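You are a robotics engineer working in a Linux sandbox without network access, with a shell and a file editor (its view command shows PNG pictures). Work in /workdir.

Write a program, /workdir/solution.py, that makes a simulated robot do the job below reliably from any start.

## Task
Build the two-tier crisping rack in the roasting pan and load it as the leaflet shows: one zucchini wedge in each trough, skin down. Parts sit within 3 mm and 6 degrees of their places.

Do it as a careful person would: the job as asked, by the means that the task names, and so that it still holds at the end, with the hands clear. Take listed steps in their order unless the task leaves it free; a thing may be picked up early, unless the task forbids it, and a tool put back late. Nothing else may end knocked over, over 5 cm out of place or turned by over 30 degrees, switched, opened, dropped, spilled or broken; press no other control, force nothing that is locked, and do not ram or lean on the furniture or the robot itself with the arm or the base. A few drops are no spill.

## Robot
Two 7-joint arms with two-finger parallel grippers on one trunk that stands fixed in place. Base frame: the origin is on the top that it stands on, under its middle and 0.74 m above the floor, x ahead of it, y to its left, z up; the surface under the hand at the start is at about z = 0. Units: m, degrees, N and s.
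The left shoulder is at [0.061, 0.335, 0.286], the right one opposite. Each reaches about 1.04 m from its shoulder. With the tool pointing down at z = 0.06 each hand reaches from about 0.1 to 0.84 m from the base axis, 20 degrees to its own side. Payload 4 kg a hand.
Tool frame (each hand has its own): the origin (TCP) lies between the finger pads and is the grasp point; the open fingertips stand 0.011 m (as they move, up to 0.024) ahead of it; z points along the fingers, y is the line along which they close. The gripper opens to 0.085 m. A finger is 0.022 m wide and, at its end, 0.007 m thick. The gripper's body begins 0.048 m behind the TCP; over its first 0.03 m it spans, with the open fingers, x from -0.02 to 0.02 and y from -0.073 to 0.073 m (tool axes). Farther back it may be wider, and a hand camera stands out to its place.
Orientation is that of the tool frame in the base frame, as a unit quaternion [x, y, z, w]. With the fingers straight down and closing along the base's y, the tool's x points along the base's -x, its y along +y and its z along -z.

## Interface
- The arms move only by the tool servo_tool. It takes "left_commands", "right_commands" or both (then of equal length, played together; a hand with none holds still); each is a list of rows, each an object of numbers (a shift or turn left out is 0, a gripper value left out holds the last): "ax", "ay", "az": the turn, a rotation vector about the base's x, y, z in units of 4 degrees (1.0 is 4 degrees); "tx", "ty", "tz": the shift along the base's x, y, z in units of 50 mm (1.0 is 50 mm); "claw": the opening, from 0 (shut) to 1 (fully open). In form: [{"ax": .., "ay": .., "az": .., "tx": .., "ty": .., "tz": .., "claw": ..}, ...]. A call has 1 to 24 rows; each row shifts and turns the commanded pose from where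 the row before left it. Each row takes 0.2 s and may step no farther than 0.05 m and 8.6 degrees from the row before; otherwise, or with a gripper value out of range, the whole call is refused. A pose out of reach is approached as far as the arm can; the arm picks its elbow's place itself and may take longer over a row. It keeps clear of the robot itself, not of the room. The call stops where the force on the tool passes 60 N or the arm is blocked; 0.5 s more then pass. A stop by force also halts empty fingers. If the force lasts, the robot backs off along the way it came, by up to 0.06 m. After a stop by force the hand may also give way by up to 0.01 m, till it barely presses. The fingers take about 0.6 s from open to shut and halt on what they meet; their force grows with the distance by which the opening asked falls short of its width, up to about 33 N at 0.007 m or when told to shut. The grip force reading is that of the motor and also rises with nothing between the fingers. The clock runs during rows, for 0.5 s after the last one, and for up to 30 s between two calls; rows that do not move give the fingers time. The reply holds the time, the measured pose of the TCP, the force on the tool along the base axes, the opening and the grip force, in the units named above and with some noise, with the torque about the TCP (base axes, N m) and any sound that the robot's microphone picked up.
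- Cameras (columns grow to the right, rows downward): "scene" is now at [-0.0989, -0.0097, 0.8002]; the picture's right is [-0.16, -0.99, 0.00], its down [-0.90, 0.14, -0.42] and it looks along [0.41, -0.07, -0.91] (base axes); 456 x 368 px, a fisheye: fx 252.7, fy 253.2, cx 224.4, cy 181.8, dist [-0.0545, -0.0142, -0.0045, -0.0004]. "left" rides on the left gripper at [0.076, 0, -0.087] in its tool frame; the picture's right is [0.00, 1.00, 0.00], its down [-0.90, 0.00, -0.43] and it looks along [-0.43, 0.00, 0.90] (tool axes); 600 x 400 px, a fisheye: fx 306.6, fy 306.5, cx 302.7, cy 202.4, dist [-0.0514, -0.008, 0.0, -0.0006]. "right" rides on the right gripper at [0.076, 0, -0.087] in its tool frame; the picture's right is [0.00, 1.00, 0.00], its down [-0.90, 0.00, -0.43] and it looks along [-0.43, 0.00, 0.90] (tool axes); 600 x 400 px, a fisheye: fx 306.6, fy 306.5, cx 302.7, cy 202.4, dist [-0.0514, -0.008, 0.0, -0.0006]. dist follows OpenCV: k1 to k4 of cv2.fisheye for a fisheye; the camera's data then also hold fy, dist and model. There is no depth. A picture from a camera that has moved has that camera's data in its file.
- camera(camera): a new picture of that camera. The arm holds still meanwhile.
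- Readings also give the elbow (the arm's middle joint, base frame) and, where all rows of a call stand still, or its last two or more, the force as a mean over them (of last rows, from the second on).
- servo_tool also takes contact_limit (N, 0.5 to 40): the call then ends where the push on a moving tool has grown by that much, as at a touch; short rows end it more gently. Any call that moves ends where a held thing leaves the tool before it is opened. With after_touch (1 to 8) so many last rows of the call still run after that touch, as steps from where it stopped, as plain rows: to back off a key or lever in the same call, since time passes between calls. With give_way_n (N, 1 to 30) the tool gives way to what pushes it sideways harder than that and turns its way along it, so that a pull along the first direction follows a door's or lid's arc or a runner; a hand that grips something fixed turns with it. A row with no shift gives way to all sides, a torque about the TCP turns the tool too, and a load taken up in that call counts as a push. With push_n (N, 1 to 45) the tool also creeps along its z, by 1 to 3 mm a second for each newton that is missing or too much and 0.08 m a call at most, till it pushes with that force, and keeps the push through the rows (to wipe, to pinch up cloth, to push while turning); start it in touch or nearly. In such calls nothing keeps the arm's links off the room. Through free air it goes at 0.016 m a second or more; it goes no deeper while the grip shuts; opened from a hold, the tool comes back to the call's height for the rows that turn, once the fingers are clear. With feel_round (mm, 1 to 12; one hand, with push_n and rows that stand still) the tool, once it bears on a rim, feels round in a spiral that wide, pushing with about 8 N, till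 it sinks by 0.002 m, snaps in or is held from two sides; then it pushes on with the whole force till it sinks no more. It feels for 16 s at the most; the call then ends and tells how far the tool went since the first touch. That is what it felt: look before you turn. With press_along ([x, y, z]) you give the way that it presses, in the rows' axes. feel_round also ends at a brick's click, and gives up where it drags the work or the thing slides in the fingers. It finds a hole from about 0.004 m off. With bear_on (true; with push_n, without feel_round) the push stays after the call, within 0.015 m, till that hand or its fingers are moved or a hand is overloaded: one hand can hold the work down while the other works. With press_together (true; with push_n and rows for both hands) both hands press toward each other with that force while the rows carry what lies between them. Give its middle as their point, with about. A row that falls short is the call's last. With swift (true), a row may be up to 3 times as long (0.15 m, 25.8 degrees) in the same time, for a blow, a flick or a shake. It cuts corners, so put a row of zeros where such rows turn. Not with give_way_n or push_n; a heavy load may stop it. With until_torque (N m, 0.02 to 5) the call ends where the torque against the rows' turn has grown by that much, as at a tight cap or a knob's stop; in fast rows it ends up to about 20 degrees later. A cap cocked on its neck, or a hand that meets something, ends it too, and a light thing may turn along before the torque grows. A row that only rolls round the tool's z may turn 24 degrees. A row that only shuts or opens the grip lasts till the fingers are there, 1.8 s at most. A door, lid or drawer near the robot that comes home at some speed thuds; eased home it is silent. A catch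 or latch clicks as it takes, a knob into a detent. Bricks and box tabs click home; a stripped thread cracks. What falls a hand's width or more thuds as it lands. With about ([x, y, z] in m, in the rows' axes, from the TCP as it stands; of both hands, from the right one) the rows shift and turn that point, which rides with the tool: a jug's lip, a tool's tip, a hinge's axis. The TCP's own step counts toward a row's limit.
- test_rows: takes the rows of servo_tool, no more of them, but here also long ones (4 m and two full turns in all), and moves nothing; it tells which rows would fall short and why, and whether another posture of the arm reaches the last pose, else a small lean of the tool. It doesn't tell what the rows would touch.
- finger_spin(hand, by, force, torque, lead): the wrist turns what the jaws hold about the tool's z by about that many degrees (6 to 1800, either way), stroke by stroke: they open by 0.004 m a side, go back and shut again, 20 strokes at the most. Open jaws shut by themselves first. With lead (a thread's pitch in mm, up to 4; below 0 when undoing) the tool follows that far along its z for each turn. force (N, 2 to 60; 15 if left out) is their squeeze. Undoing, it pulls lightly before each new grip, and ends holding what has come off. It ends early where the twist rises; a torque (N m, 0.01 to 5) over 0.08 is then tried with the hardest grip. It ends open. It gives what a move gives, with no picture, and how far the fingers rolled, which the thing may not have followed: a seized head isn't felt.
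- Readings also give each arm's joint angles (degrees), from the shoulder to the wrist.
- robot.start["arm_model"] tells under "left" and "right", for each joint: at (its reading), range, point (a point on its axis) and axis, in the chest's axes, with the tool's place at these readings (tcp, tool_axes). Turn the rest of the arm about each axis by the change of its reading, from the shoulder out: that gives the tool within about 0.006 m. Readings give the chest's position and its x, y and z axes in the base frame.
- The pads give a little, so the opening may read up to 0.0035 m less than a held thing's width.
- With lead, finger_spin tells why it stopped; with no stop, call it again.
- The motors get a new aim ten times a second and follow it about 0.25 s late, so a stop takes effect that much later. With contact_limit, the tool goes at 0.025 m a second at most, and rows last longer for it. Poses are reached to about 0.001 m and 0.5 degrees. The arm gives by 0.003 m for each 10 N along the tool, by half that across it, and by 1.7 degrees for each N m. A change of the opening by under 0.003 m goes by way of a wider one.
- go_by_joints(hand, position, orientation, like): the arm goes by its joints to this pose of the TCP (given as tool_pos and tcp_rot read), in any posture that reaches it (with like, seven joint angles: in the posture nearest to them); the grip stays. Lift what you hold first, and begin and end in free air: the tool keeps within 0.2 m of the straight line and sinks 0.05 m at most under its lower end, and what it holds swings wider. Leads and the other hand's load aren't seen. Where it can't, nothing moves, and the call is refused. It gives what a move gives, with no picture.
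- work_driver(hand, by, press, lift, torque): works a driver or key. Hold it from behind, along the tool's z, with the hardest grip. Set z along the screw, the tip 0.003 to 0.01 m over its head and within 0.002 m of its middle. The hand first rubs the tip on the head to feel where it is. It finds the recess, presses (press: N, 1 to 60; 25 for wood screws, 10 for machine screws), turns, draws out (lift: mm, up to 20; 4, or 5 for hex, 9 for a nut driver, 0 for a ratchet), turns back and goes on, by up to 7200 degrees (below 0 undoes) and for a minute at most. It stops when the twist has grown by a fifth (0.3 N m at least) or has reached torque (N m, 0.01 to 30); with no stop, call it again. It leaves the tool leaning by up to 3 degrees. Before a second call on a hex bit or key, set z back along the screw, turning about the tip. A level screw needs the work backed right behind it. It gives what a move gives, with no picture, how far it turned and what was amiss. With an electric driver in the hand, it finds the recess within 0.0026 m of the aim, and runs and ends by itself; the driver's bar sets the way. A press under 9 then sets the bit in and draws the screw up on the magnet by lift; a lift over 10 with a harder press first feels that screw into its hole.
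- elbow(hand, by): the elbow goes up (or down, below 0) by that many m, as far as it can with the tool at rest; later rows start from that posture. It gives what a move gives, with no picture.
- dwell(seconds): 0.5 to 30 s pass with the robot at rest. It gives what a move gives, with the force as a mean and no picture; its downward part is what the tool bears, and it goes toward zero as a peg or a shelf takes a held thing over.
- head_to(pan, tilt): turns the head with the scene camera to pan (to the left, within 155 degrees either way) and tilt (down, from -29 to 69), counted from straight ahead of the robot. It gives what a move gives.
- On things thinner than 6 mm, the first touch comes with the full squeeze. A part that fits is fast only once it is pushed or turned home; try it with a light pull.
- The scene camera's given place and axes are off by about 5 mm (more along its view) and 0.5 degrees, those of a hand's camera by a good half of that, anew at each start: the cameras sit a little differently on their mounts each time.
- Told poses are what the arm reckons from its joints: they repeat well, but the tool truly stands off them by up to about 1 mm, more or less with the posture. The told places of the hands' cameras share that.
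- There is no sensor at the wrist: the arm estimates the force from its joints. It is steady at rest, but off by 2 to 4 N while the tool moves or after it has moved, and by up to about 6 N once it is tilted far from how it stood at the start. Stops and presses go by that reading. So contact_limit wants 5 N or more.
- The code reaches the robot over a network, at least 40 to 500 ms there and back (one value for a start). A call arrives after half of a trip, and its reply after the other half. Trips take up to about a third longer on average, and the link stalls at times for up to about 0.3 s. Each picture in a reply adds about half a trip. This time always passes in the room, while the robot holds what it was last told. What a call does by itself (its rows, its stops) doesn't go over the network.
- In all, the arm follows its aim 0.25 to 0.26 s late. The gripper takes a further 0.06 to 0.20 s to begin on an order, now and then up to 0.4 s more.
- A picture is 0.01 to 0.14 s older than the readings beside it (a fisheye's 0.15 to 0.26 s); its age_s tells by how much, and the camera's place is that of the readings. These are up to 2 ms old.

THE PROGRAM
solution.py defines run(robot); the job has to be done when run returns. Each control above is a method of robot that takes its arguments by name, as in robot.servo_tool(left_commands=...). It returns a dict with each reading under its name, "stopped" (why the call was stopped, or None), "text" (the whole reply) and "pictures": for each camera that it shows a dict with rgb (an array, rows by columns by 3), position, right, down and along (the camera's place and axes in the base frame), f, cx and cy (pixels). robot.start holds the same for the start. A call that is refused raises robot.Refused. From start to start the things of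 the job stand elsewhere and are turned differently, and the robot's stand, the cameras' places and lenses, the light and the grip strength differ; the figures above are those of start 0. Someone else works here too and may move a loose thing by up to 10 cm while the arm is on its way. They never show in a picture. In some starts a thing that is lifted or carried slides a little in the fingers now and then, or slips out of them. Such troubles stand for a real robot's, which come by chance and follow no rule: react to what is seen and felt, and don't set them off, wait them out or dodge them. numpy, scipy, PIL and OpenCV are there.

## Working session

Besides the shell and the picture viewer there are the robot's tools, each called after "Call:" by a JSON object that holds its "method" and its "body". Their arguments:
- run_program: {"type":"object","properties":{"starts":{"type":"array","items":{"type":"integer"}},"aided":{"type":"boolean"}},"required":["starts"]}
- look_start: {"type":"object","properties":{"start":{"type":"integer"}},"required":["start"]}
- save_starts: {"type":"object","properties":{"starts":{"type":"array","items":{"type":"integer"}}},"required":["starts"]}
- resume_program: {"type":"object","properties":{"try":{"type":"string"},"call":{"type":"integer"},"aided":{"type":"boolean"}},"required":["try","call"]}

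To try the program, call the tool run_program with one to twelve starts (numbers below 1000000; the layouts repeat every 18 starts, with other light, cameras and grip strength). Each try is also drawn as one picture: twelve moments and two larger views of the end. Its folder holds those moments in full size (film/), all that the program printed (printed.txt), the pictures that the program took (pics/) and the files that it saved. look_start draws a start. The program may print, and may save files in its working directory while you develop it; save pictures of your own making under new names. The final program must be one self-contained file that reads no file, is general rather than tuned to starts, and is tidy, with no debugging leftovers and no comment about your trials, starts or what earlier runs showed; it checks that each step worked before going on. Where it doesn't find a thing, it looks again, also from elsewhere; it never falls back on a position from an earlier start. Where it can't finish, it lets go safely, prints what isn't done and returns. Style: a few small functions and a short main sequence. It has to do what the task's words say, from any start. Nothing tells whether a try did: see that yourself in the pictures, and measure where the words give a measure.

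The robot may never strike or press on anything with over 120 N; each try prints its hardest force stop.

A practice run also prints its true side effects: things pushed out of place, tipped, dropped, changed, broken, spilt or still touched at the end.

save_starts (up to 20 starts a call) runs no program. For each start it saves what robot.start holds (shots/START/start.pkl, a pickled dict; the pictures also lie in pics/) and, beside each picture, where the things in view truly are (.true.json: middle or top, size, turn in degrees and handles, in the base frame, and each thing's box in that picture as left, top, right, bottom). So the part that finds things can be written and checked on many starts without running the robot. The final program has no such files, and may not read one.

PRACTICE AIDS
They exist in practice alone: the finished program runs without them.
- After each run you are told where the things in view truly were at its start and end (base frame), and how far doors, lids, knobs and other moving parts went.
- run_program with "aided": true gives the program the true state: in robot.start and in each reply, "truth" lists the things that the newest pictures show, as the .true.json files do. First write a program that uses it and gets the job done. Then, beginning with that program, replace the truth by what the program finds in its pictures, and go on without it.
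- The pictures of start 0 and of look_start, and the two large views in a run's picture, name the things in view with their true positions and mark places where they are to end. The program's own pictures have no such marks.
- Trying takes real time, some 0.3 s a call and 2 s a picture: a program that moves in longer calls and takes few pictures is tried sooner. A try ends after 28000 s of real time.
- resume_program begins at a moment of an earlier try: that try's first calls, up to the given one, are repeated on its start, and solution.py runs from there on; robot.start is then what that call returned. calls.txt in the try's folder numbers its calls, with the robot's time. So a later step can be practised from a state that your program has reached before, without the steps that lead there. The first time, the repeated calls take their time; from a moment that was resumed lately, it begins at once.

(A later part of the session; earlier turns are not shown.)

View /workdir/v/a.png

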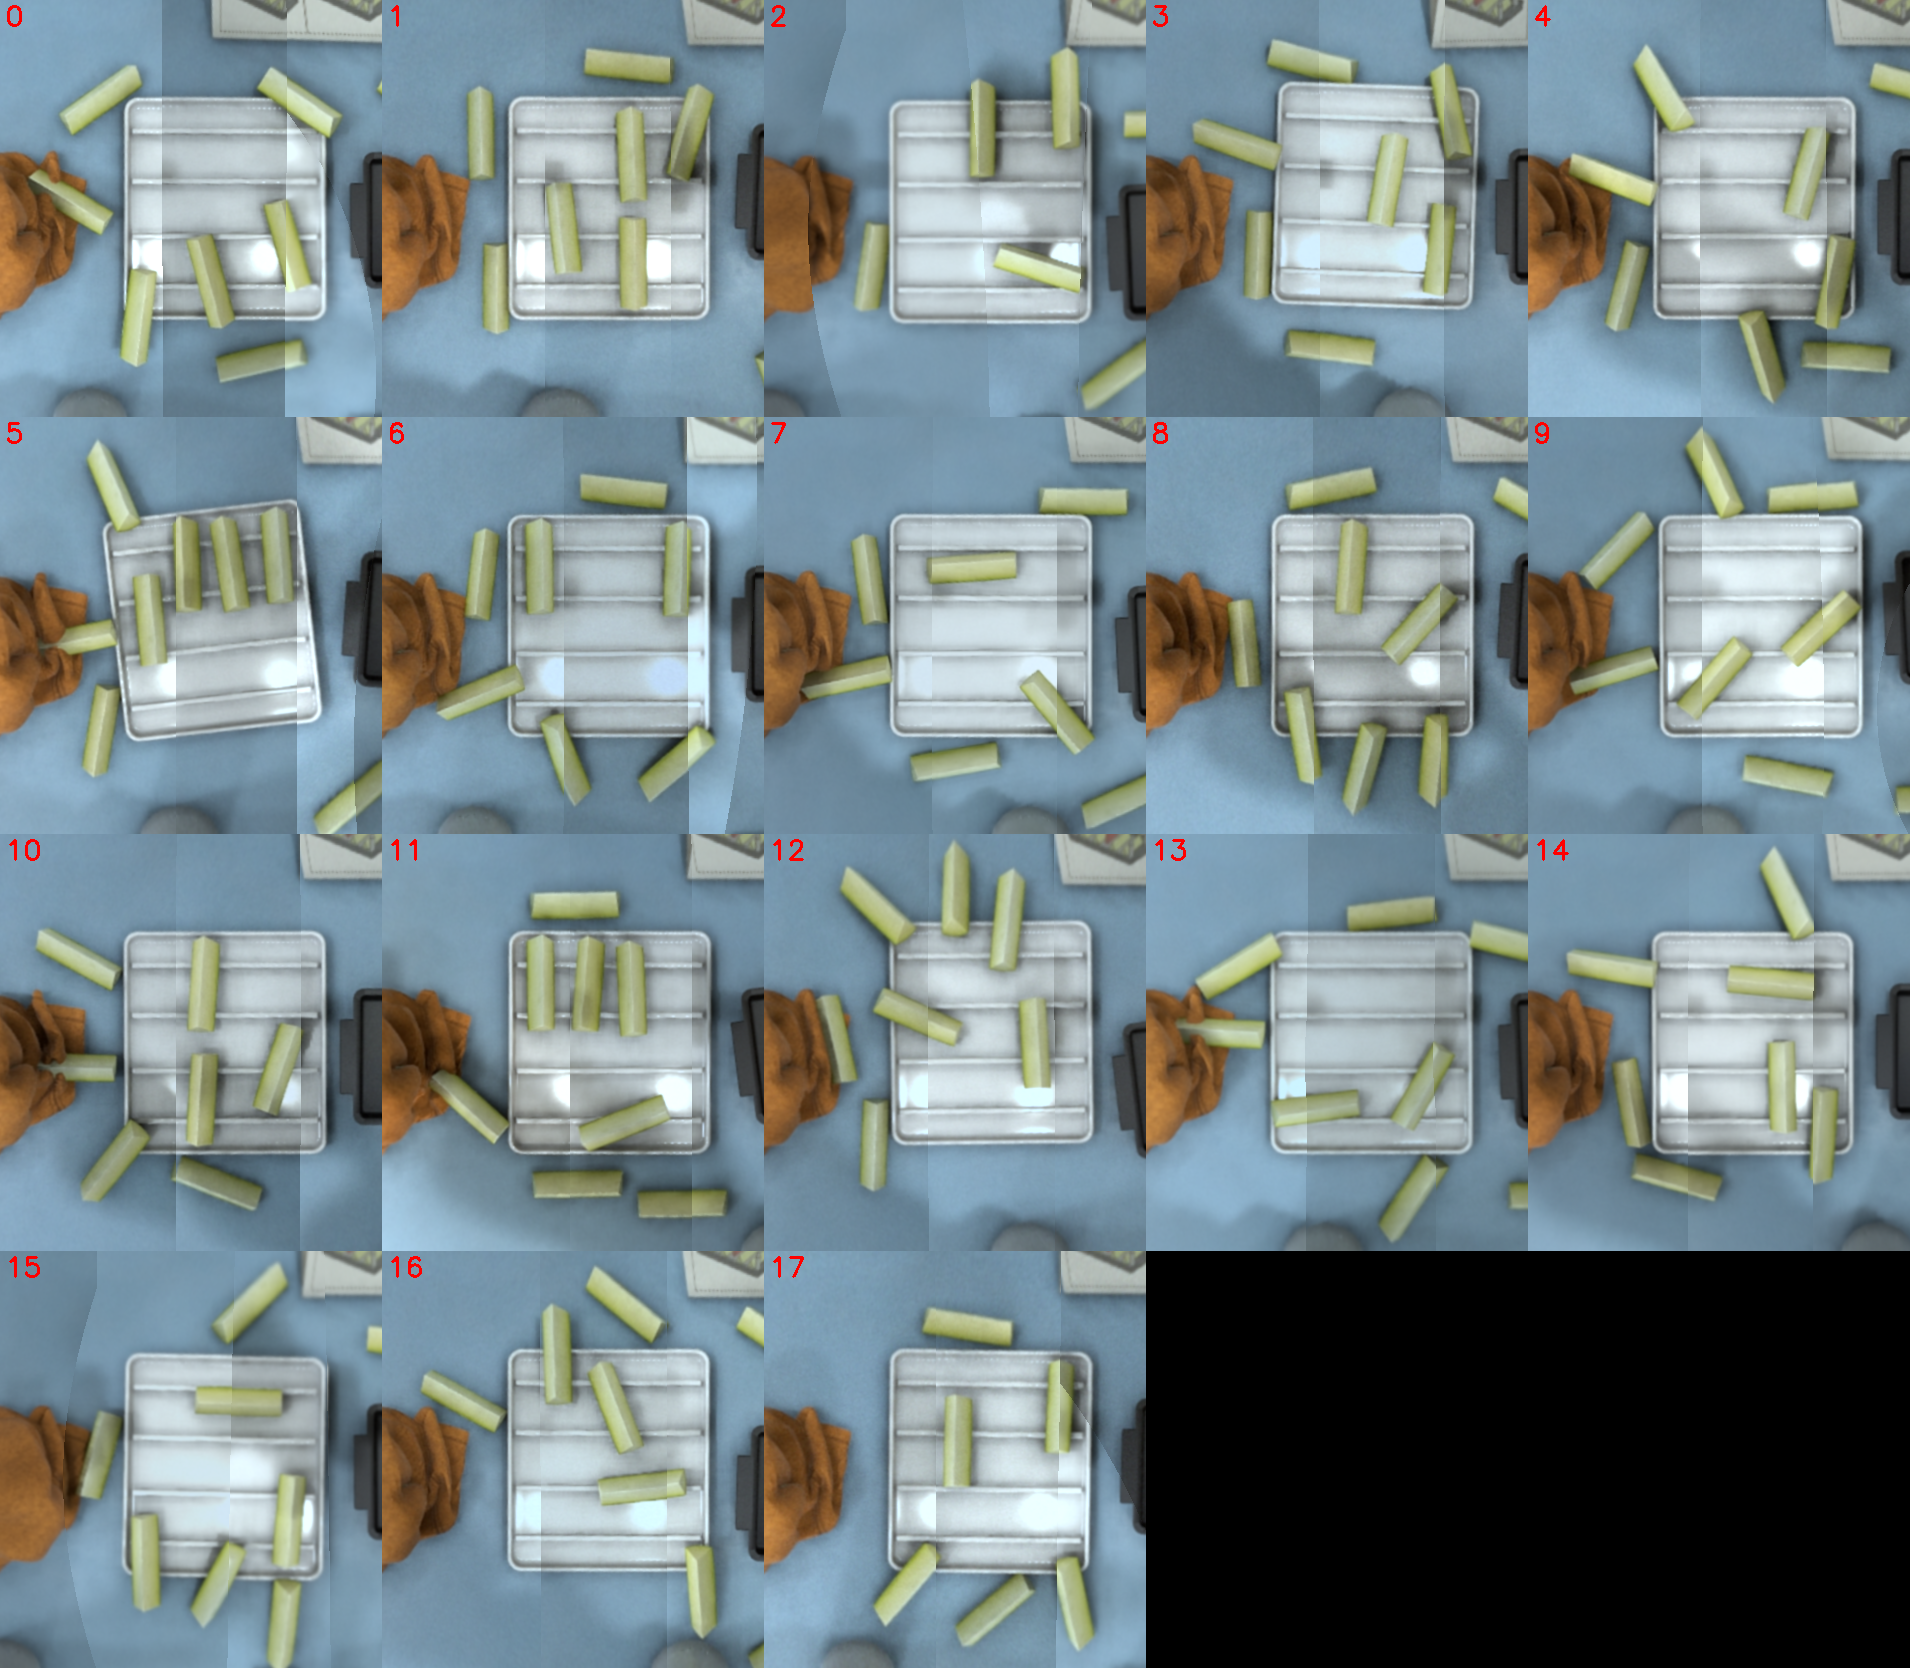

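```bash
cd /workdir; ls; wc -l src/*; cat src/a_geom.py src/b_view.py
```

```text
P.npy
ba0.py
cL0.npy
cR0.npy
cal.pkl
col.py
dbg_head.py
dev.py
kin.py
lib0.py
lib1.py
mot0.py
pics
runs
shots
solution.py
src
start0
t1.py
t2.py
t3.py
t4.py
t5.py
t6.py
t7.py
t8.py
t9.py
v
vis0.py
viz.py
  133 src/a_geom.py
  113 src/b_view.py
   95 src/c_models.py
   66 src/d_find.py
  407 total
"""Builds the two-tier crisping rack in the roasting pan and loads it with zucchini wedges."""
from collections import namedtuple
from itertools import product

import cv2
import numpy as np
from scipy.spatial.distance import cdist
from scipy.spatial.transform import Rotation

# ---------------------------------------------------------------- poses (4 x 4, m, degrees)

X, Y, Z = np.eye(3)
SIGNS = (-1, 1)


def turn(vector):
    return cv2.Rodrigues(np.asarray(vector, float))[0]


def rot(axis, degrees):
    return turn(axis * np.radians(degrees))


def pose(R=np.eye(3), p=(0, 0, 0)):
    T = np.eye(4)
    T[:3, :3], T[:3, 3] = R, p
    return T


def shift(x=0, y=0, z=0):
    return pose(p=(x, y, z))


def upright(p, yaw):
    return pose(rot(Z, yaw), p)


def apply(T, points):
    return np.asarray(points, float) @ T[:3, :3].T + T[:3, 3]


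def inv(T):
    return np.linalg.inv(T)


def yaw_of(T):
    return np.degrees(np.arctan2(T[1, 0], T[0, 0]))


def rotation_between(A, B):
    return np.degrees(Rotation.from_matrix(B[:3, :3] @ A[:3, :3].T).as_rotvec())


def apart(A, B):
    return np.linalg.norm(A[:2, 3] - B[:2, 3])


def unit(v):
    return v / (np.linalg.norm(v, axis=-1, keepdims=True) + 1e-12)


def chain(a, b, radius, count):
    """Balls (x, y, z, radius) in a row from a to b."""
    return np.c_[np.linspace(a, b, count), np.full(count, radius)]


def moved(T, balls):
    return np.c_[apply(T, balls[:, :3]), balls[:, 3]]


# ---------------------------------------------------------------- the robot's body

SIDE = {"left": 1, "right": -1}
UPPER_ARM, FOREARM, WRIST_TO_TCP = 0.4208, 0.3143, 0.3095
FULL_OPENING = 0.085
HAND_CAMERA = np.array([0.076, 0, -0.087])


def shoulder(hand):
    return np.array([0.06, 0.33 * SIDE[hand], 0.286])


def solve_arm(hand, tool):
    """Swing, lift, bend and three wrist angles of the elbow-up posture."""
    d = tool[:3, 3] - WRIST_TO_TCP * tool[:3, 2] - shoulder(hand)
    bend = np.arccos(np.clip((d @ d - UPPER_ARM ** 2 - FOREARM ** 2) / (2 * UPPER_ARM * FOREARM), -1, 1))
    lift = np.arctan2(np.hypot(*d[:2]), d[2]) - np.arctan2(FOREARM * np.sin(bend), UPPER_ARM + FOREARM * np.cos(bend))
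    swing = np.arctan2(d[1], d[0])
    M = (turn(Z * swing) @ turn(Y * (lift + bend))).T @ tool[:3, :3] * [-1, -1, 1]
    wrist = np.arctan2(M[1, 2], M[0, 2]), np.arccos(np.clip(M[2, 2], -1, 1)), np.arctan2(M[2, 1], -M[2, 0])
    return np.degrees([swing, lift, bend, *wrist])


def arm_at(hand, q):
    """The tool's pose and balls along both links for these angles."""
    upper = rot(Z, q[0]) @ rot(Y, q[1])
    fore = upper @ rot(Y, q[2])
    R = fore @ rot(Z, q[3]) @ rot(Y, q[4]) @ rot(Z, q[5] + 180)
    elbow = shoulder(hand) + UPPER_ARM * upper[:, 2]
    wrist = elbow + FOREARM * fore[:, 2]
    links = np.r_[chain(shoulder(hand), elbow, 0.058, 9)[1:], chain(elbow, wrist, 0.05, 8)]
    return pose(R, wrist + WRIST_TO_TCP * R[:, 2]), links


def pointing_down(p, yaw, lean=0):
    """A tool pose; at yaw 0 the camera is on the far side, and a lean above 0 lowers it."""
    return pose(rot(Z, yaw) @ rot(Y, lean) @ np.diag([1.0, -1, -1]), p)


def fingertip(opening):
    """How far the fingertips stand ahead of the TCP."""
    return np.sqrt(0.0575 ** 2 - (opening / 2 - 0.0057) ** 2) - 0.033


def finger_balls(opening):
    y, z = opening / 2, fingertip(opening)
    return np.vstack([chain((-0.0075, s * (y + 0.0035), z - 0.0035), (0.0075, s * (y + 0.0035), z - 0.0035), 0.0035, 4)
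                      for s in SIGNS] +
                     [chain((x, s * (y + 0.0065), z - 0.011), (x, s * (y + 0.0065), z - 0.035), 0.0068, 4)
                      for s in SIGNS for x in (-0.0055, 0.0055)])


def hand_balls(opening):
    """The linkage, the gripper's body, the camera and the wrist, in the tool frame."""
    y, z = opening / 2, fingertip(opening)
    balls = [chain((0, 0, -0.085), (0, 0, -0.28), 0.044, 8), chain((-0.04, 0, -0.085), (-0.04, 0, -0.11), 0.02, 2),
             chain((0.04, 0, -0.112), (0.08, 0, -0.098), 0.02, 3), chain((0.055, -0.035, -0.16), (0.055, 0.035, -0.16), 0.022, 4)]
    for s, x in product(SIGNS, (-0.009, 0.009)):
        balls += [chain((x, s * (y + 0.025), z - 0.051), (x, s * 0.062, z - 0.095), 0.008, 6),
                  chain((x * 1.3, s * (y + 0.008), z - 0.044), (x * 1.3, s * 0.0132, -0.077), 0.008, 6)]
    return np.vstack(balls)


# ---------------------------------------------------------------- pictures and model fitting

def camera_pose(picture):
    axes = np.array([picture[k] for k in ("right", "down", "along")]).T
    return pose(Rotation.from_matrix(axes).as_matrix(), picture["position"])


class View:
    """One fisheye picture with its camera's pose, its colour channels and a mask of the usable pixels."""

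    def __init__(self, picture, camera, gain=1.0):
        self.camera = camera
        self.focal, self.centre = np.array([picture["f"], picture["fy"]]), np.array([picture["cx"], picture["cy"]])
        self.lens = np.r_[np.array(picture["dist"])[::-1], 1]
        self.colour = cv2.GaussianBlur(np.float32(picture["rgb"] * gain), (0, 0), 0.7)
        r, g, b = cv2.split(self.colour)
        self.grey = (r + g + b) / 3
        self.green = 2 * g - r - b
        self.red = 100 * (r - g) / (r + g + 10)
        self.blue = 100 * (b - r) / (b + r + 10)
        self.tint = np.minimum(abs(self.blue), 25)
        height, width = g.shape
        self.clear = np.zeros(g.shape, np.float32)
        cv2.circle(self.clear, (width // 2, height // 2), int(0.49 * width), 1, -1)
        self.clear[:3] = self.clear[-3:] = 0

    def hide(self, balls):
        local = apply(inv(self.camera), balls[:, :3])
        distance = np.linalg.norm(local, axis=1)
        ahead = (local[:, 2] > 0.2 * distance) & (distance > 2 * balls[:, 3])
        for (u, v), radius in zip(self.project(balls[ahead, :3]), self.focal[0] * (balls[:, 3] / distance)[ahead]):
            cv2.circle(self.clear, (int(u), int(v)), int(radius) + 5, 0, -1)

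    def project(self, points):
        local = (points - self.camera[:3, 3]) @ self.camera[:3, :3]
        off = np.hypot(local[..., 0], local[..., 1]) + 1e-12
        angle = np.minimum(np.arctan2(off, local[..., 2]), 1.4)
        return local[..., :2] * (angle * np.polyval(self.lens, angle ** 2) / off)[..., None] * self.focal + self.centre


def sample(image, uv):
    return cv2.remap(image, uv.astype(np.float32), None, cv2.INTER_LINEAR)


def line(a, b, outward, count):
    """Edge points as rows of place, tangent and outward direction."""
    a, b = np.array(a, float), np.array(b, float)
    places = a + np.outer((np.arange(count) + 0.5) / count, b - a)
    return np.c_[places, np.tile(np.r_[unit(b - a), outward], (count, 1))]


def ring(centre, radius, count, start=0, end=360):
    a = np.radians(start + (end - start) * (np.arange(count) + 0.5) / count)
    outward = np.c_[np.cos(a), np.sin(a), 0 * a]
    return np.c_[centre + radius * outward, np.cross(Z, outward), outward]


def find_edges(view, model, T, reach):
    """Looks across each model edge, reach pixels either way, for the picture's edge."""
    edges = model.edges(apply(inv(T), view.camera[:3, 3]))
    uv = view.project(apply(T, edges[:, :3]))
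    seen = sample(view.clear, uv[None])[0] > 0.99
    if seen.sum() < 4:
        return None
    edges, uv = edges[seen], uv[seen]
    along, outward = (view.project(apply(T, edges[:, :3] + 1e-4 * edges[:, k:k + 3])) - uv for k in (3, 6))
    along = unit(along)
    normal = along[:, ::-1] * [1, -1]
    normal *= np.where((normal * outward).sum(1) < 0, -1, 1)[:, None]
    steps = np.arange(-reach - 1, reach + 1.1, 0.5)
    grid = uv[:, None] + steps[:, None] * normal[:, None]
    profile = sum(sample(getattr(view, model.channel), grid + k * along[:, None]) for k in (-1.2, 0, 1.2)) / 3
    slope = profile[:, 2:] - profile[:, :-2]
    strength = np.linalg.norm(slope, axis=2) if slope.ndim == 3 else model.sign * slope
    before, here, after = strength[:, :-2], strength[:, 1:-1], strength[:, 2:]
    merit = np.sqrt(np.maximum(here, 0)) * (here >= before) * (here > after) * np.exp(-0.5 * (steps[2:-2] / reach) ** 2)
    best = np.arange(len(uv)), merit.argmax(1)
    offset = steps[2:-2][best[1]] + 0.25 * (before - after)[best] / np.minimum((before - 2 * here + after)[best], -1e-6)
    weight = np.clip(here[best] / model.contrast - 0.5, 0, 1) * (merit[best] > 0)
    return edges[:, :3], normal, np.where(weight > 0, offset, 0), weight


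def nudge(step):
    return pose(turn(step[3:]), step[:3])


def fit(views, model, T, freedom, reaches=(12, 8, 5, 3, 2, 2)):
    """Refines a pose by the edges in these views; returns it with the share of edges that agree.

    freedom: how far the first guess may be off, along (m) and about (degrees) the model's own axes."""
    scale = np.r_[freedom[:3], np.radians(freedom[3:])]
    total, share = np.zeros(6), 0.0
    for reach in reaches:
        rows = []
        for view in views:
            found = find_edges(view, model, T, reach)
            if found is not None:
                points, normal, offset, weight = found
                across = [(view.project(apply(T @ nudge(step), points)) * normal).sum(1) for step in 1e-5 * np.eye(7, 6)]
                rows.append(np.c_[(np.array(across[:6]) - across[6]).T * scale / 1e-5, offset, weight])
        if sum(map(len, rows)) < 12:
            return T, 0.0
        J, offset, weight = np.split(np.vstack(rows), (6, 7), axis=1)
        step = np.zeros((6, 1))
        for width in (1, 0.5, 0.3, 0.25):
            w = 0.5 * weight / (1 + ((offset - J @ step) / (width * reach)) ** 2) ** 2
            step = np.linalg.solve(J.T @ (w * J) + np.eye(6), J.T @ (w * offset) - total[:, None])
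        total += step[:, 0]
        T = T @ nudge(step[:, 0] * scale)
        share = float(np.mean(weight * (abs(offset - J @ step) < 1)))
    return T, share
```

```bash
cd /workdir; cat src/c_models.py src/d_find.py; cat dev.py viz.py dbg_head.py col.py
```

```text
# ---------------------------------------------------------------- the things, each in its own frame

Model = namedtuple("Model", "edges channel sign contrast blur", defaults=[0.001])

PAN_FLOOR = 0.004
TRAY_HEIGHT = 0.016
HANDLE_TOP = 0.048
SOCKETS = [(x, y) for x in (-0.048, 0.048) for y in (-0.12, 0.12)]
TROUGHS = (-0.036, 0.036, -0.084, 0.084)
TROUGH_FLOOR = 0.0075
POST_BODY, POST_LENGTH, POST_RADIUS = 0.046, 0.074, 0.0095
WEDGE_LENGTH, WEDGE_RADIUS, WEDGE_HALF_ANGLE = 0.1, 0.029, 32.3
WEDGE_MIDDLE = 0.0107


def pad_edges(eye):
    """The outline of the open finger pads, in the tool's axes and counted from the hand camera."""
    edges = []
    for s in SIGNS:
        edges += [line((-0.0109, s * 0.0427, -0.018), (-0.0109, s * 0.0427, 0.007), -s * Y, 16),
                  line((-0.007, s * 0.0427, 0.0112), (0.007, s * 0.0427, 0.0112), -s * Y, 10),
                  line((0.0087, s * 0.0437, 0.0112), (0.0087, s * 0.0482, 0.0112), Z, 6),
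                  line((0.0109, s * 0.0492, 0.003), (0.0109, s * 0.0492, 0.007), s * Y, 4)]
    return np.vstack(edges) - np.r_[HAND_CAMERA, np.zeros(6)]


def pan_edges(eye):
    """The rim's outline where it hides the wall; the origin is under the pan's middle, y runs along it."""
    edges = []
    for s in SIGNS:
        edges += [line((s * 0.0755, -0.13, 0.023), (s * 0.0755, 0.13, 0.023), s * X, 30),
                  line((-0.036, s * 0.158, 0.023), (0.036, s * 0.158, 0.023), s * Y, 10)]
        edges += [line((k * 0.046, s * 0.144, 0.023), (k * 0.064, s * 0.144, 0.023), s * Y, 4) for k in SIGNS]
    edges = np.vstack(edges)
    return edges[((eye - edges[:, :3]) * edges[:, 6:]).sum(1) < 0.15 * eye[2]]


def tray_edges(eye):
    """The bright tops of sockets and rails; the origin is under the tray's middle, y runs along it."""
    edges = [ring((x, y, TRAY_HEIGHT), radius, 16) for x, y in SOCKETS for radius in (-0.008, 0.011)]
    for s, (x, outward) in product(SIGNS, ((0.057, -X), (0.063, X))):
        edges.append(line((s * x, -0.105, TRAY_HEIGHT), (s * x, 0.105, TRAY_HEIGHT), s * outward, 16))
    return np.vstack(edges)


def handle_edges(eye):
    """The outline of a tray's red handle, in the tray's frame."""
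    edges = []
    for s in SIGNS:
        z = HANDLE_TOP if s * eye[1] < 0.006 else 0.014
        edges.append(line((-0.02, s * 0.006, z), (0.02, s * 0.006, z), s * Y, 12))
        x, z = (0.026, 0.0445) if s * eye[0] < 0.04 else (0.031, 0.014)
        edges.append(line((s * x, -0.005, z), (s * x, 0.005, z), s * X, 6))
    return np.vstack(edges)


def post_edges(eye):
    """What shows of a post's outline and shoulders; the origin is its middle, z runs along it."""
    facing, bearing = np.sign(eye[2]) or 1, np.degrees(np.arctan2(eye[1], eye[0]))
    shoulder, tip = facing * Z * POST_BODY / 2, facing * Z * POST_LENGTH / 2
    edges = [ring(shoulder, POST_RADIUS, 24), ring(tip, 0.0035, 8), ring(-shoulder, POST_RADIUS, 6, bearing - 70, bearing + 70)]
    for s, (radius, start, end, count) in product(SIGNS, ((POST_RADIUS, -0.02, 0.02, 12), (0.0055, 0.025, 0.033, 3),
                                                           (0.0055, -0.033, -0.025, 3))):
        if np.hypot(*eye[:2]) > 0.2 * abs(eye[2]):
            side = rot(Z, bearing + s * np.degrees(np.arccos(radius / np.hypot(*eye[:2])))) @ X
            edges.append(line(radius * side + start * Z, radius * side + end * Z, side, count))
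    edges = np.vstack(edges)
    rays = edges[:, None, :3] + unit(eye - edges[:, :3])[:, None] * np.arange(0.001, 0.07, 0.002)[:, None]
    radius = np.select([abs(rays[..., 2]) < POST_BODY / 2, abs(rays[..., 2]) < POST_LENGTH / 2], [POST_RADIUS, 0.0055])
    return edges[(np.hypot(rays[..., 0], rays[..., 1]) > radius - 0.0003).all(1)]


def wedge_edges(eye):
    """A wedge's outline; the origin is under its middle when the skin is down, x runs along it."""
    a = np.radians(np.linspace(-WEDGE_HALF_ANGLE, WEDGE_HALF_ANGLE, 5))
    corners = np.r_[WEDGE_RADIUS * np.c_[0 * a, np.sin(a), 1 - np.cos(a)], [WEDGE_RADIUS * Z]]
    following, half = np.roll(corners, -1, axis=0), X * WEDGE_LENGTH / 2
    normals = unit(np.cross(following - corners, X))
    facing = ((eye - corners) * normals).sum(1) > 0
    edges = []
    for k, (corner, after) in enumerate(zip(corners, following)):
        if facing[k] != facing[k - 1]:
            edges.append(line(corner - half, corner + half, unit(normals[k] + normals[k - 1]), 24))
        for s in SIGNS:
            if facing[k] != (s * eye[0] > half[0]):
                edges.append(line(corner + s * half, after + s * half, unit(normals[k] + s * X), 2 if k < 4 else 6))
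    return np.vstack(edges)


PADS = Model(pad_edges, "grey", 1, 3)
PAN = Model(pan_edges, "blue", 1, 2, 0.003)
TRAY = Model(tray_edges, "grey", -1, 3)
HANDLE = Model(handle_edges, "red", -1, 3, 0.0015)
POST = Model(post_edges, "colour", 0, 3)
WEDGE = Model(wedge_edges, "green", -1, 5, 0.0025)


# ---------------------------------------------------------------- finding things

MAT_COLOUR = np.array([115, 145, 165])


def calibrate(pictures, mount):
    """A hand camera's true mount, from its own finger pads, and its colour gain, from the mat."""
    views = [View(picture, mount) for picture in pictures]
    colours, blue = (np.concatenate([getattr(v, k)[(v.clear > 0) & (v.grey > 50)] for v in views]) for k in ("colour", "blue"))
    gain = MAT_COLOUR / np.median(colours[blue > np.percentile(blue, 92) - 5], axis=0)
    view = View({**pictures[0], "rgb": np.max([picture["rgb"] for picture in pictures], axis=0)}, mount, gain)
    grey, view.grey = view.grey, np.minimum(view.grey, 90)
    pads, _ = fit([view], PADS, pose(p=HAND_CAMERA), [0.004] * 3 + [0.3] * 3, (20, 14, 10, 6, 4))
    view.grey = grey
    pads, share = fit([view], PADS, pads, [0.004] * 3 + [0.2] * 3, (3, 2, 2))
    return pose(p=HAND_CAMERA) @ inv(pads) @ mount, gain, share


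def plane(area, z, cell):
    """A grid of points at one height over an area (lowest and highest x, y)."""
    xs, ys = (np.arange(low, high, cell) for low, high in np.transpose(area))
    return np.stack(np.broadcast_arrays(xs[:, None], ys[None], float(z)), -1)


def direction(x, y, sign):
    """An edge's direction as a complex number; without a sign, opposite directions count alike."""
    return (x + 1j * y) ** (1 if sign else 2)


def edge_map(views, model, points, cell):
    """The edge directions that the views agree on at these points."""
    total, count = np.zeros(points.shape[:2], np.complex64), np.full(points.shape[:2], 0.5, np.float32)
    for view in views:
        uv, ray = view.project(points), view.camera[:3, 3] - points
        weight = np.clip(4 * ray[..., 2] / np.linalg.norm(ray, axis=2) - 2.2, 0, 1) * (sample(view.clear, uv) > 0.99)
        image = cv2.GaussianBlur(sample(getattr(view, model.channel), uv), (0, 0), model.blur / cell)
        slope = direction(*np.gradient(np.atleast_3d(image), axis=(0, 1)), model.sign).sum(2)
        total, count = total + weight * slope / (abs(slope) + direction(model.contrast, 0, model.sign).real), count + weight
    return (model.sign or 1) * total / count


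def search(views, model, area, poses, count):
    """The best few matches for the model's outline from above, anywhere in the area, in one of these poses."""
    cell, maps, scores = 1.5 * model.blur, {}, []
    for T in poses:
        edges = model.edges(apply(inv(T), (0, 0, 10)))
        places, outward = apply(T, edges[:, :3]), unit(edges[:, 6:] @ T[:2, :3].T)
        z = round(np.median(places[:, 2]), 3)
        points = plane(area, z, cell)
        if z not in maps:
            maps[z] = edge_map(views, model, points, cell)
        cells = np.int32(np.round(places[:, :2] / cell))
        middle = abs(cells).max()
        kernel = np.zeros((2 * middle + 1,) * 2, complex)
        np.add.at(kernel, tuple((cells + middle).T), direction(*outward.T, model.sign) / len(cells))
        scores.append(sum(cv2.filter2D(np.float32(part(maps[z])), -1, part(kernel).copy(), borderType=cv2.BORDER_CONSTANT)
                          for part in (np.real, np.imag)))
    best, which = np.max(scores, axis=0), np.argmax(scores, axis=0)
    found = []
    for _ in range(count):
        i, j = np.unravel_index(best.argmax(), best.shape)
        found.append((shift(*points[i, j, :2]) @ poses[which[i, j]], float(best[i, j])))
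        cv2.circle(best, (int(j), int(i)), int(0.018 / cell), -1, -1)
    return found
import glob,sys,time,os
_src=''.join(open(f).read() for f in sorted(glob.glob('/workdir/src/[a-z]_*.py')))
open('/tmp/SRC.py','w').write(_src)
exec(compile(_src,'/tmp/SRC.py','exec'))
from viz import *
np.set_printoptions(precision=4,suppress=True,linewidth=170)
def toolof(o,h): return pose(Rotation.from_quat(o[h+'_tcp_rot']).as_matrix(),o[h+'_tool_pos'])
def shots(run):
    out=[]; 
    for i,(n,kw,o) in enumerate(log(run)):
        if not isinstance(o,dict): continue
        if 'left_tool_pos' in o: last=o
        if n=='camera':
            c=kw['camera']; out.append(dict(i=i,cam=c,pic=o['pictures'][c],tool=None if c=='scene' else toolof(last,c),w=last.get(c+'_grip_width',0.085),truth=o.get('truth',[]),t=last['t']))
    return out
def issurvey(s): return s['tool'] is not None and abs(s['tool'][2,3]-0.25)<0.003 and abs(s['tool'][0,3]-0.3)<0.003
def load(run,only=issurvey,verbose=False):
    S=shots(run); V=[]
    for h in SIDE:
        Sh=[s for s in S if s['cam']==h and issurvey(s)][:8]
        mount,gain,share=calibrate([s['pic'] for s in Sh],inv(Sh[0]['tool'])@camera_pose(Sh[0]['pic']))
        if verbose: print(run,h,len(Sh),(mount[:3,3]*1000).round(1),gain.round(2),round(share,2))
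        for s in S:
            if s['cam']==h and only(s):
                v=View(s['pic'],s['tool']@mount,gain); w=min(s['w'],0.0853)
                v.hide(moved(s['tool'],np.r_[finger_balls(w),hand_balls(w)])); v.shot=s; v.tool=s['tool']; v.hand=h; V.append(v)
    V.sort(key=lambda v:v.shot['i'])
    return V,S
RUNS=sorted([os.path.basename(p) for p in glob.glob('/workdir/runs/00[78]_*')],key=lambda r:int(r.split('start')[1])%18)
def draw(v,items,k=2,mask=True,crop=None):
    im=np.clip(v.colour,0,255).astype(np.uint8)
    if mask: im[...,0]=np.where(v.clear>0,im[...,0],np.minimum(255,im[...,0].astype(int)+50))
    im=cv2.resize(im,None,fx=k,fy=k,interpolation=cv2.INTER_CUBIC)
    for m,T in items:
        e=m.edges(apply(inv(T),v.camera[:3,3])); uv=v.project(apply(T,e[:,:3]))
        for p in uv: cv2.circle(im,tuple(np.round(((p+0.5)*k-0.5)*16).astype(int).tolist()),14,(255,0,255),-1,cv2.LINE_AA,4)
    if crop is not None:
        c=((v.project(np.array(crop[0],float))+0.5)*k).astype(int); r=int(crop[1]*k)
        im=cv2.getRectSubPix(im,(2*r,2*r),(float(c[0]),float(c[1])))
    return im
def truths(S,name):
    d={}
    for s in S:
        if s['tool'] is not None and not issurvey(s): continue
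        for t in s['truth']:
            if t['name']==name: d[tuple(t['centre'])]=t
    return list(d.values())
def mosaic(V,area,z,cell=0.001):
    P=plane(area,z,cell); best=np.full(P.shape[:2],-1.0); out=np.zeros(P.shape[:2]+(3,),np.float32)
    for v in V:
        uv=v.project(P); w=unit(v.camera[:3,3]-P)[...,2]*(sample(v.clear,uv)>0.99); m=w>best
        out[m]=sample(v.colour,uv)[m]; best[m]=w[m]
    return np.clip(out,0,255).astype(np.uint8)[::-1,::-1].copy()
import pickle, cv2, numpy as np, json, glob
def st(i): return pickle.load(open(f'/workdir/shots/{i}/start.pkl','rb'))
def tru(i,c='scene'): return json.load(open(f'/workdir/shots/{i}/pics/000_{c}.true.json'))['things']
def save(n,rgb,s=1):
    if s!=1: rgb=cv2.resize(rgb,None,fx=s,fy=s,interpolation=cv2.INTER_CUBIC)
    cv2.imwrite(f'/workdir/v/{n}.png',rgb[...,::-1])
def grid(ims,n):
    ims=list(ims)
    while len(ims)%n: ims.append(np.zeros_like(ims[0]))
    return np.vstack([np.hstack(ims[i:i+n]) for i in range(0,len(ims),n)])
def pk(run,name):
    o=pickle.load(open(glob.glob(f'/workdir/runs/{run}*/c_{name}.pkl')[0],'rb')); return list(o['pictures'].values())[0]
def fl(p): return p['rgb'][::-1,::-1].copy()
def log(run):
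    f=open(glob.glob(f'/workdir/runs/{run}*/log.pkl')[0],'rb'); L=[]
    while True:
        try: n,kw,o=pickle.load(f)
        except EOFError: return L
        if isinstance(o,dict):
            for p in o['pictures'].values(): p['rgb']=cv2.imdecode(p['rgb'],1)
        L.append((n,kw,o))
import pickle as _pk, time as _tm
class Logged:
    def __init__(s, r):
        s._r = r; s.start = r.start; s.Refused = r.Refused; s._f = open('log.pkl', 'wb'); s._n = 0; s._dump('start', {}, r.start)
    def _dump(s, n, kw, o):
        if isinstance(o, dict):
            o = dict(o); o['pictures'] = {c: {**p, 'rgb': cv2.imencode('.png', p['rgb'])[1]} for c, p in o.get('pictures', {}).items()}
        _pk.dump((n, kw, o), s._f); s._f.flush()
    def __getattr__(s, n):
        def f(**kw):
            s._n += 1
            try: o = getattr(s._r, n)(**kw)
            except s.Refused as e:
                s._dump(n, kw, str(e)); raise
            s._dump(n, kw, o); s.latest = o
            return o
        return f


def camera_pose(picture):
    axes = np.array([picture[k] for k in ("right", "down", "along")]).T
    return pose(Rotation.from_matrix(axes).as_matrix(), picture["position"])

def grid_(xs, ys, z):
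    return np.stack(np.broadcast_arrays(xs[:, None], ys[None], float(z)), -1)

def find_mat(view):
    xs, ys = np.arange(-0.2, 0.9, 0.004), np.arange(-1.1, 1.1, 0.004)
    uv = view.project(grid_(xs, ys, 0))
    blue = sample(cv2.GaussianBlur(view.blue, (0, 0), 1), uv)
    seen = (sample(view.clear, uv) > 0.99) & (sample(view.colour, uv)[..., 2] > 40)
    mat = cv2.morphologyEx(np.uint8(seen & (blue > np.percentile(blue[seen], 90) - 7)), cv2.MORPH_OPEN, np.ones((5, 5)))
    _, labels, stats, _ = cv2.connectedComponentsWithStats(mat)
    i, j = np.nonzero(mat & (stats[labels, cv2.CC_STAT_AREA] > 1500))
    return np.array([xs[i.min()], ys[j.min()]]), np.array([xs[i.max()], ys[j.max()]])

class Arm:
    def __init__(self, robot, hand):
        self.robot, self.hand = robot, hand
        self.read(robot.start)
    def read(self, reply):
        self.o=reply
        self.tool = pose(Rotation.from_quat(reply[self.hand + "_tcp_rot"]).as_matrix(), reply[self.hand + "_tool_pos"])
    def go(self, T):
        q, s = solve_arm(self.hand, T), SIDE[self.hand]
        like=[-s*q[0], q[1], 0, q[2], s*q[3], q[4], s*q[5]]
        self.read(self.robot.go_by_joints(hand=self.hand, position=T[:3, 3].tolist(), orientation=Rotation.from_matrix(T[:3, :3]).as_quat().tolist(), like=[float(v) for v in like]))
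        d=np.array(self.o[self.hand+'_joint angles'])-like
        if self.o['stopped'] or abs(d).max()>25: print(self.hand,T[:3,3].round(2),self.o['stopped'],d.round())
    def look(self):
        self.read(self.robot.dwell(seconds=0.5)); self.robot.camera(camera=self.hand)

def run(robot):
    r = Logged(robot); A = {h: Arm(r, h) for h in SIDE}
    r.head_to(pan=0, tilt=68)
    low, high = find_mat(View(r.camera(camera='scene')['pictures']['scene']))
    print('mat',low.round(3),high.round(3))
    park = {h: pointing_down([0.27, np.clip(0.6*s, low[1]+0.17, high[1]), 0.33], 0) for h, s in SIDE.items()}
    order=sorted(SIDE,key=lambda h:-SIDE[h]*A[h].tool[1,3])
    for h in order: A[h].go(park[h])
    ys = np.linspace(low[1]+0.2, high[1]-0.2, 8)
    for h, s in SIDE.items():
        for y in sorted([y for y in ys if y*s > -0.05],key=lambda y:-y*s):
            A[h].go(pointing_down([0.3, y, 0.25], -90*s)); A[h].look()
        A[h].go(park[h])
    print('t',r.latest['t'])
    if EXTRA:
        tray=[t for t in r.start['truth'] if t['name']=='roasting pan'][0]['centre']
        c=np.array([0.418,round(tray[1]/0.025)*0.025-0.325,0.03])
        for h,s in SIDE.items():
            if h=='left' and c[1]<-0.15: continue
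            for yaw,lean,d in [(0,0,0.1),(0,0,0.17),(70,0,0.12),(70,20,0.12),(70,-25,0.14),(-70,0,0.12),(-70,20,0.12),(-70,-25,0.14),(0,-25,0.12),(130*s*-1,0,0.12)]:
                T=pointing_down(c,yaw,lean)@shift(z=-d)
                try: A[h].go(T); A[h].look()
                except r.Refused as e: print(e)
            A[h].go(pointing_down([0.42, 0.15*s, 0.3], 0))
            A[h].go(pointing_down([0.25, 0.0, 0.2], 0,15))
            for w in (0.07,0.055,0.04,0.025,0.012,0.085):
                r.servo_tool(**{h+'_commands':[{'claw':w/0.085}]+[{}]*3}); A[h].look()
            A[h].go(park[h])
```

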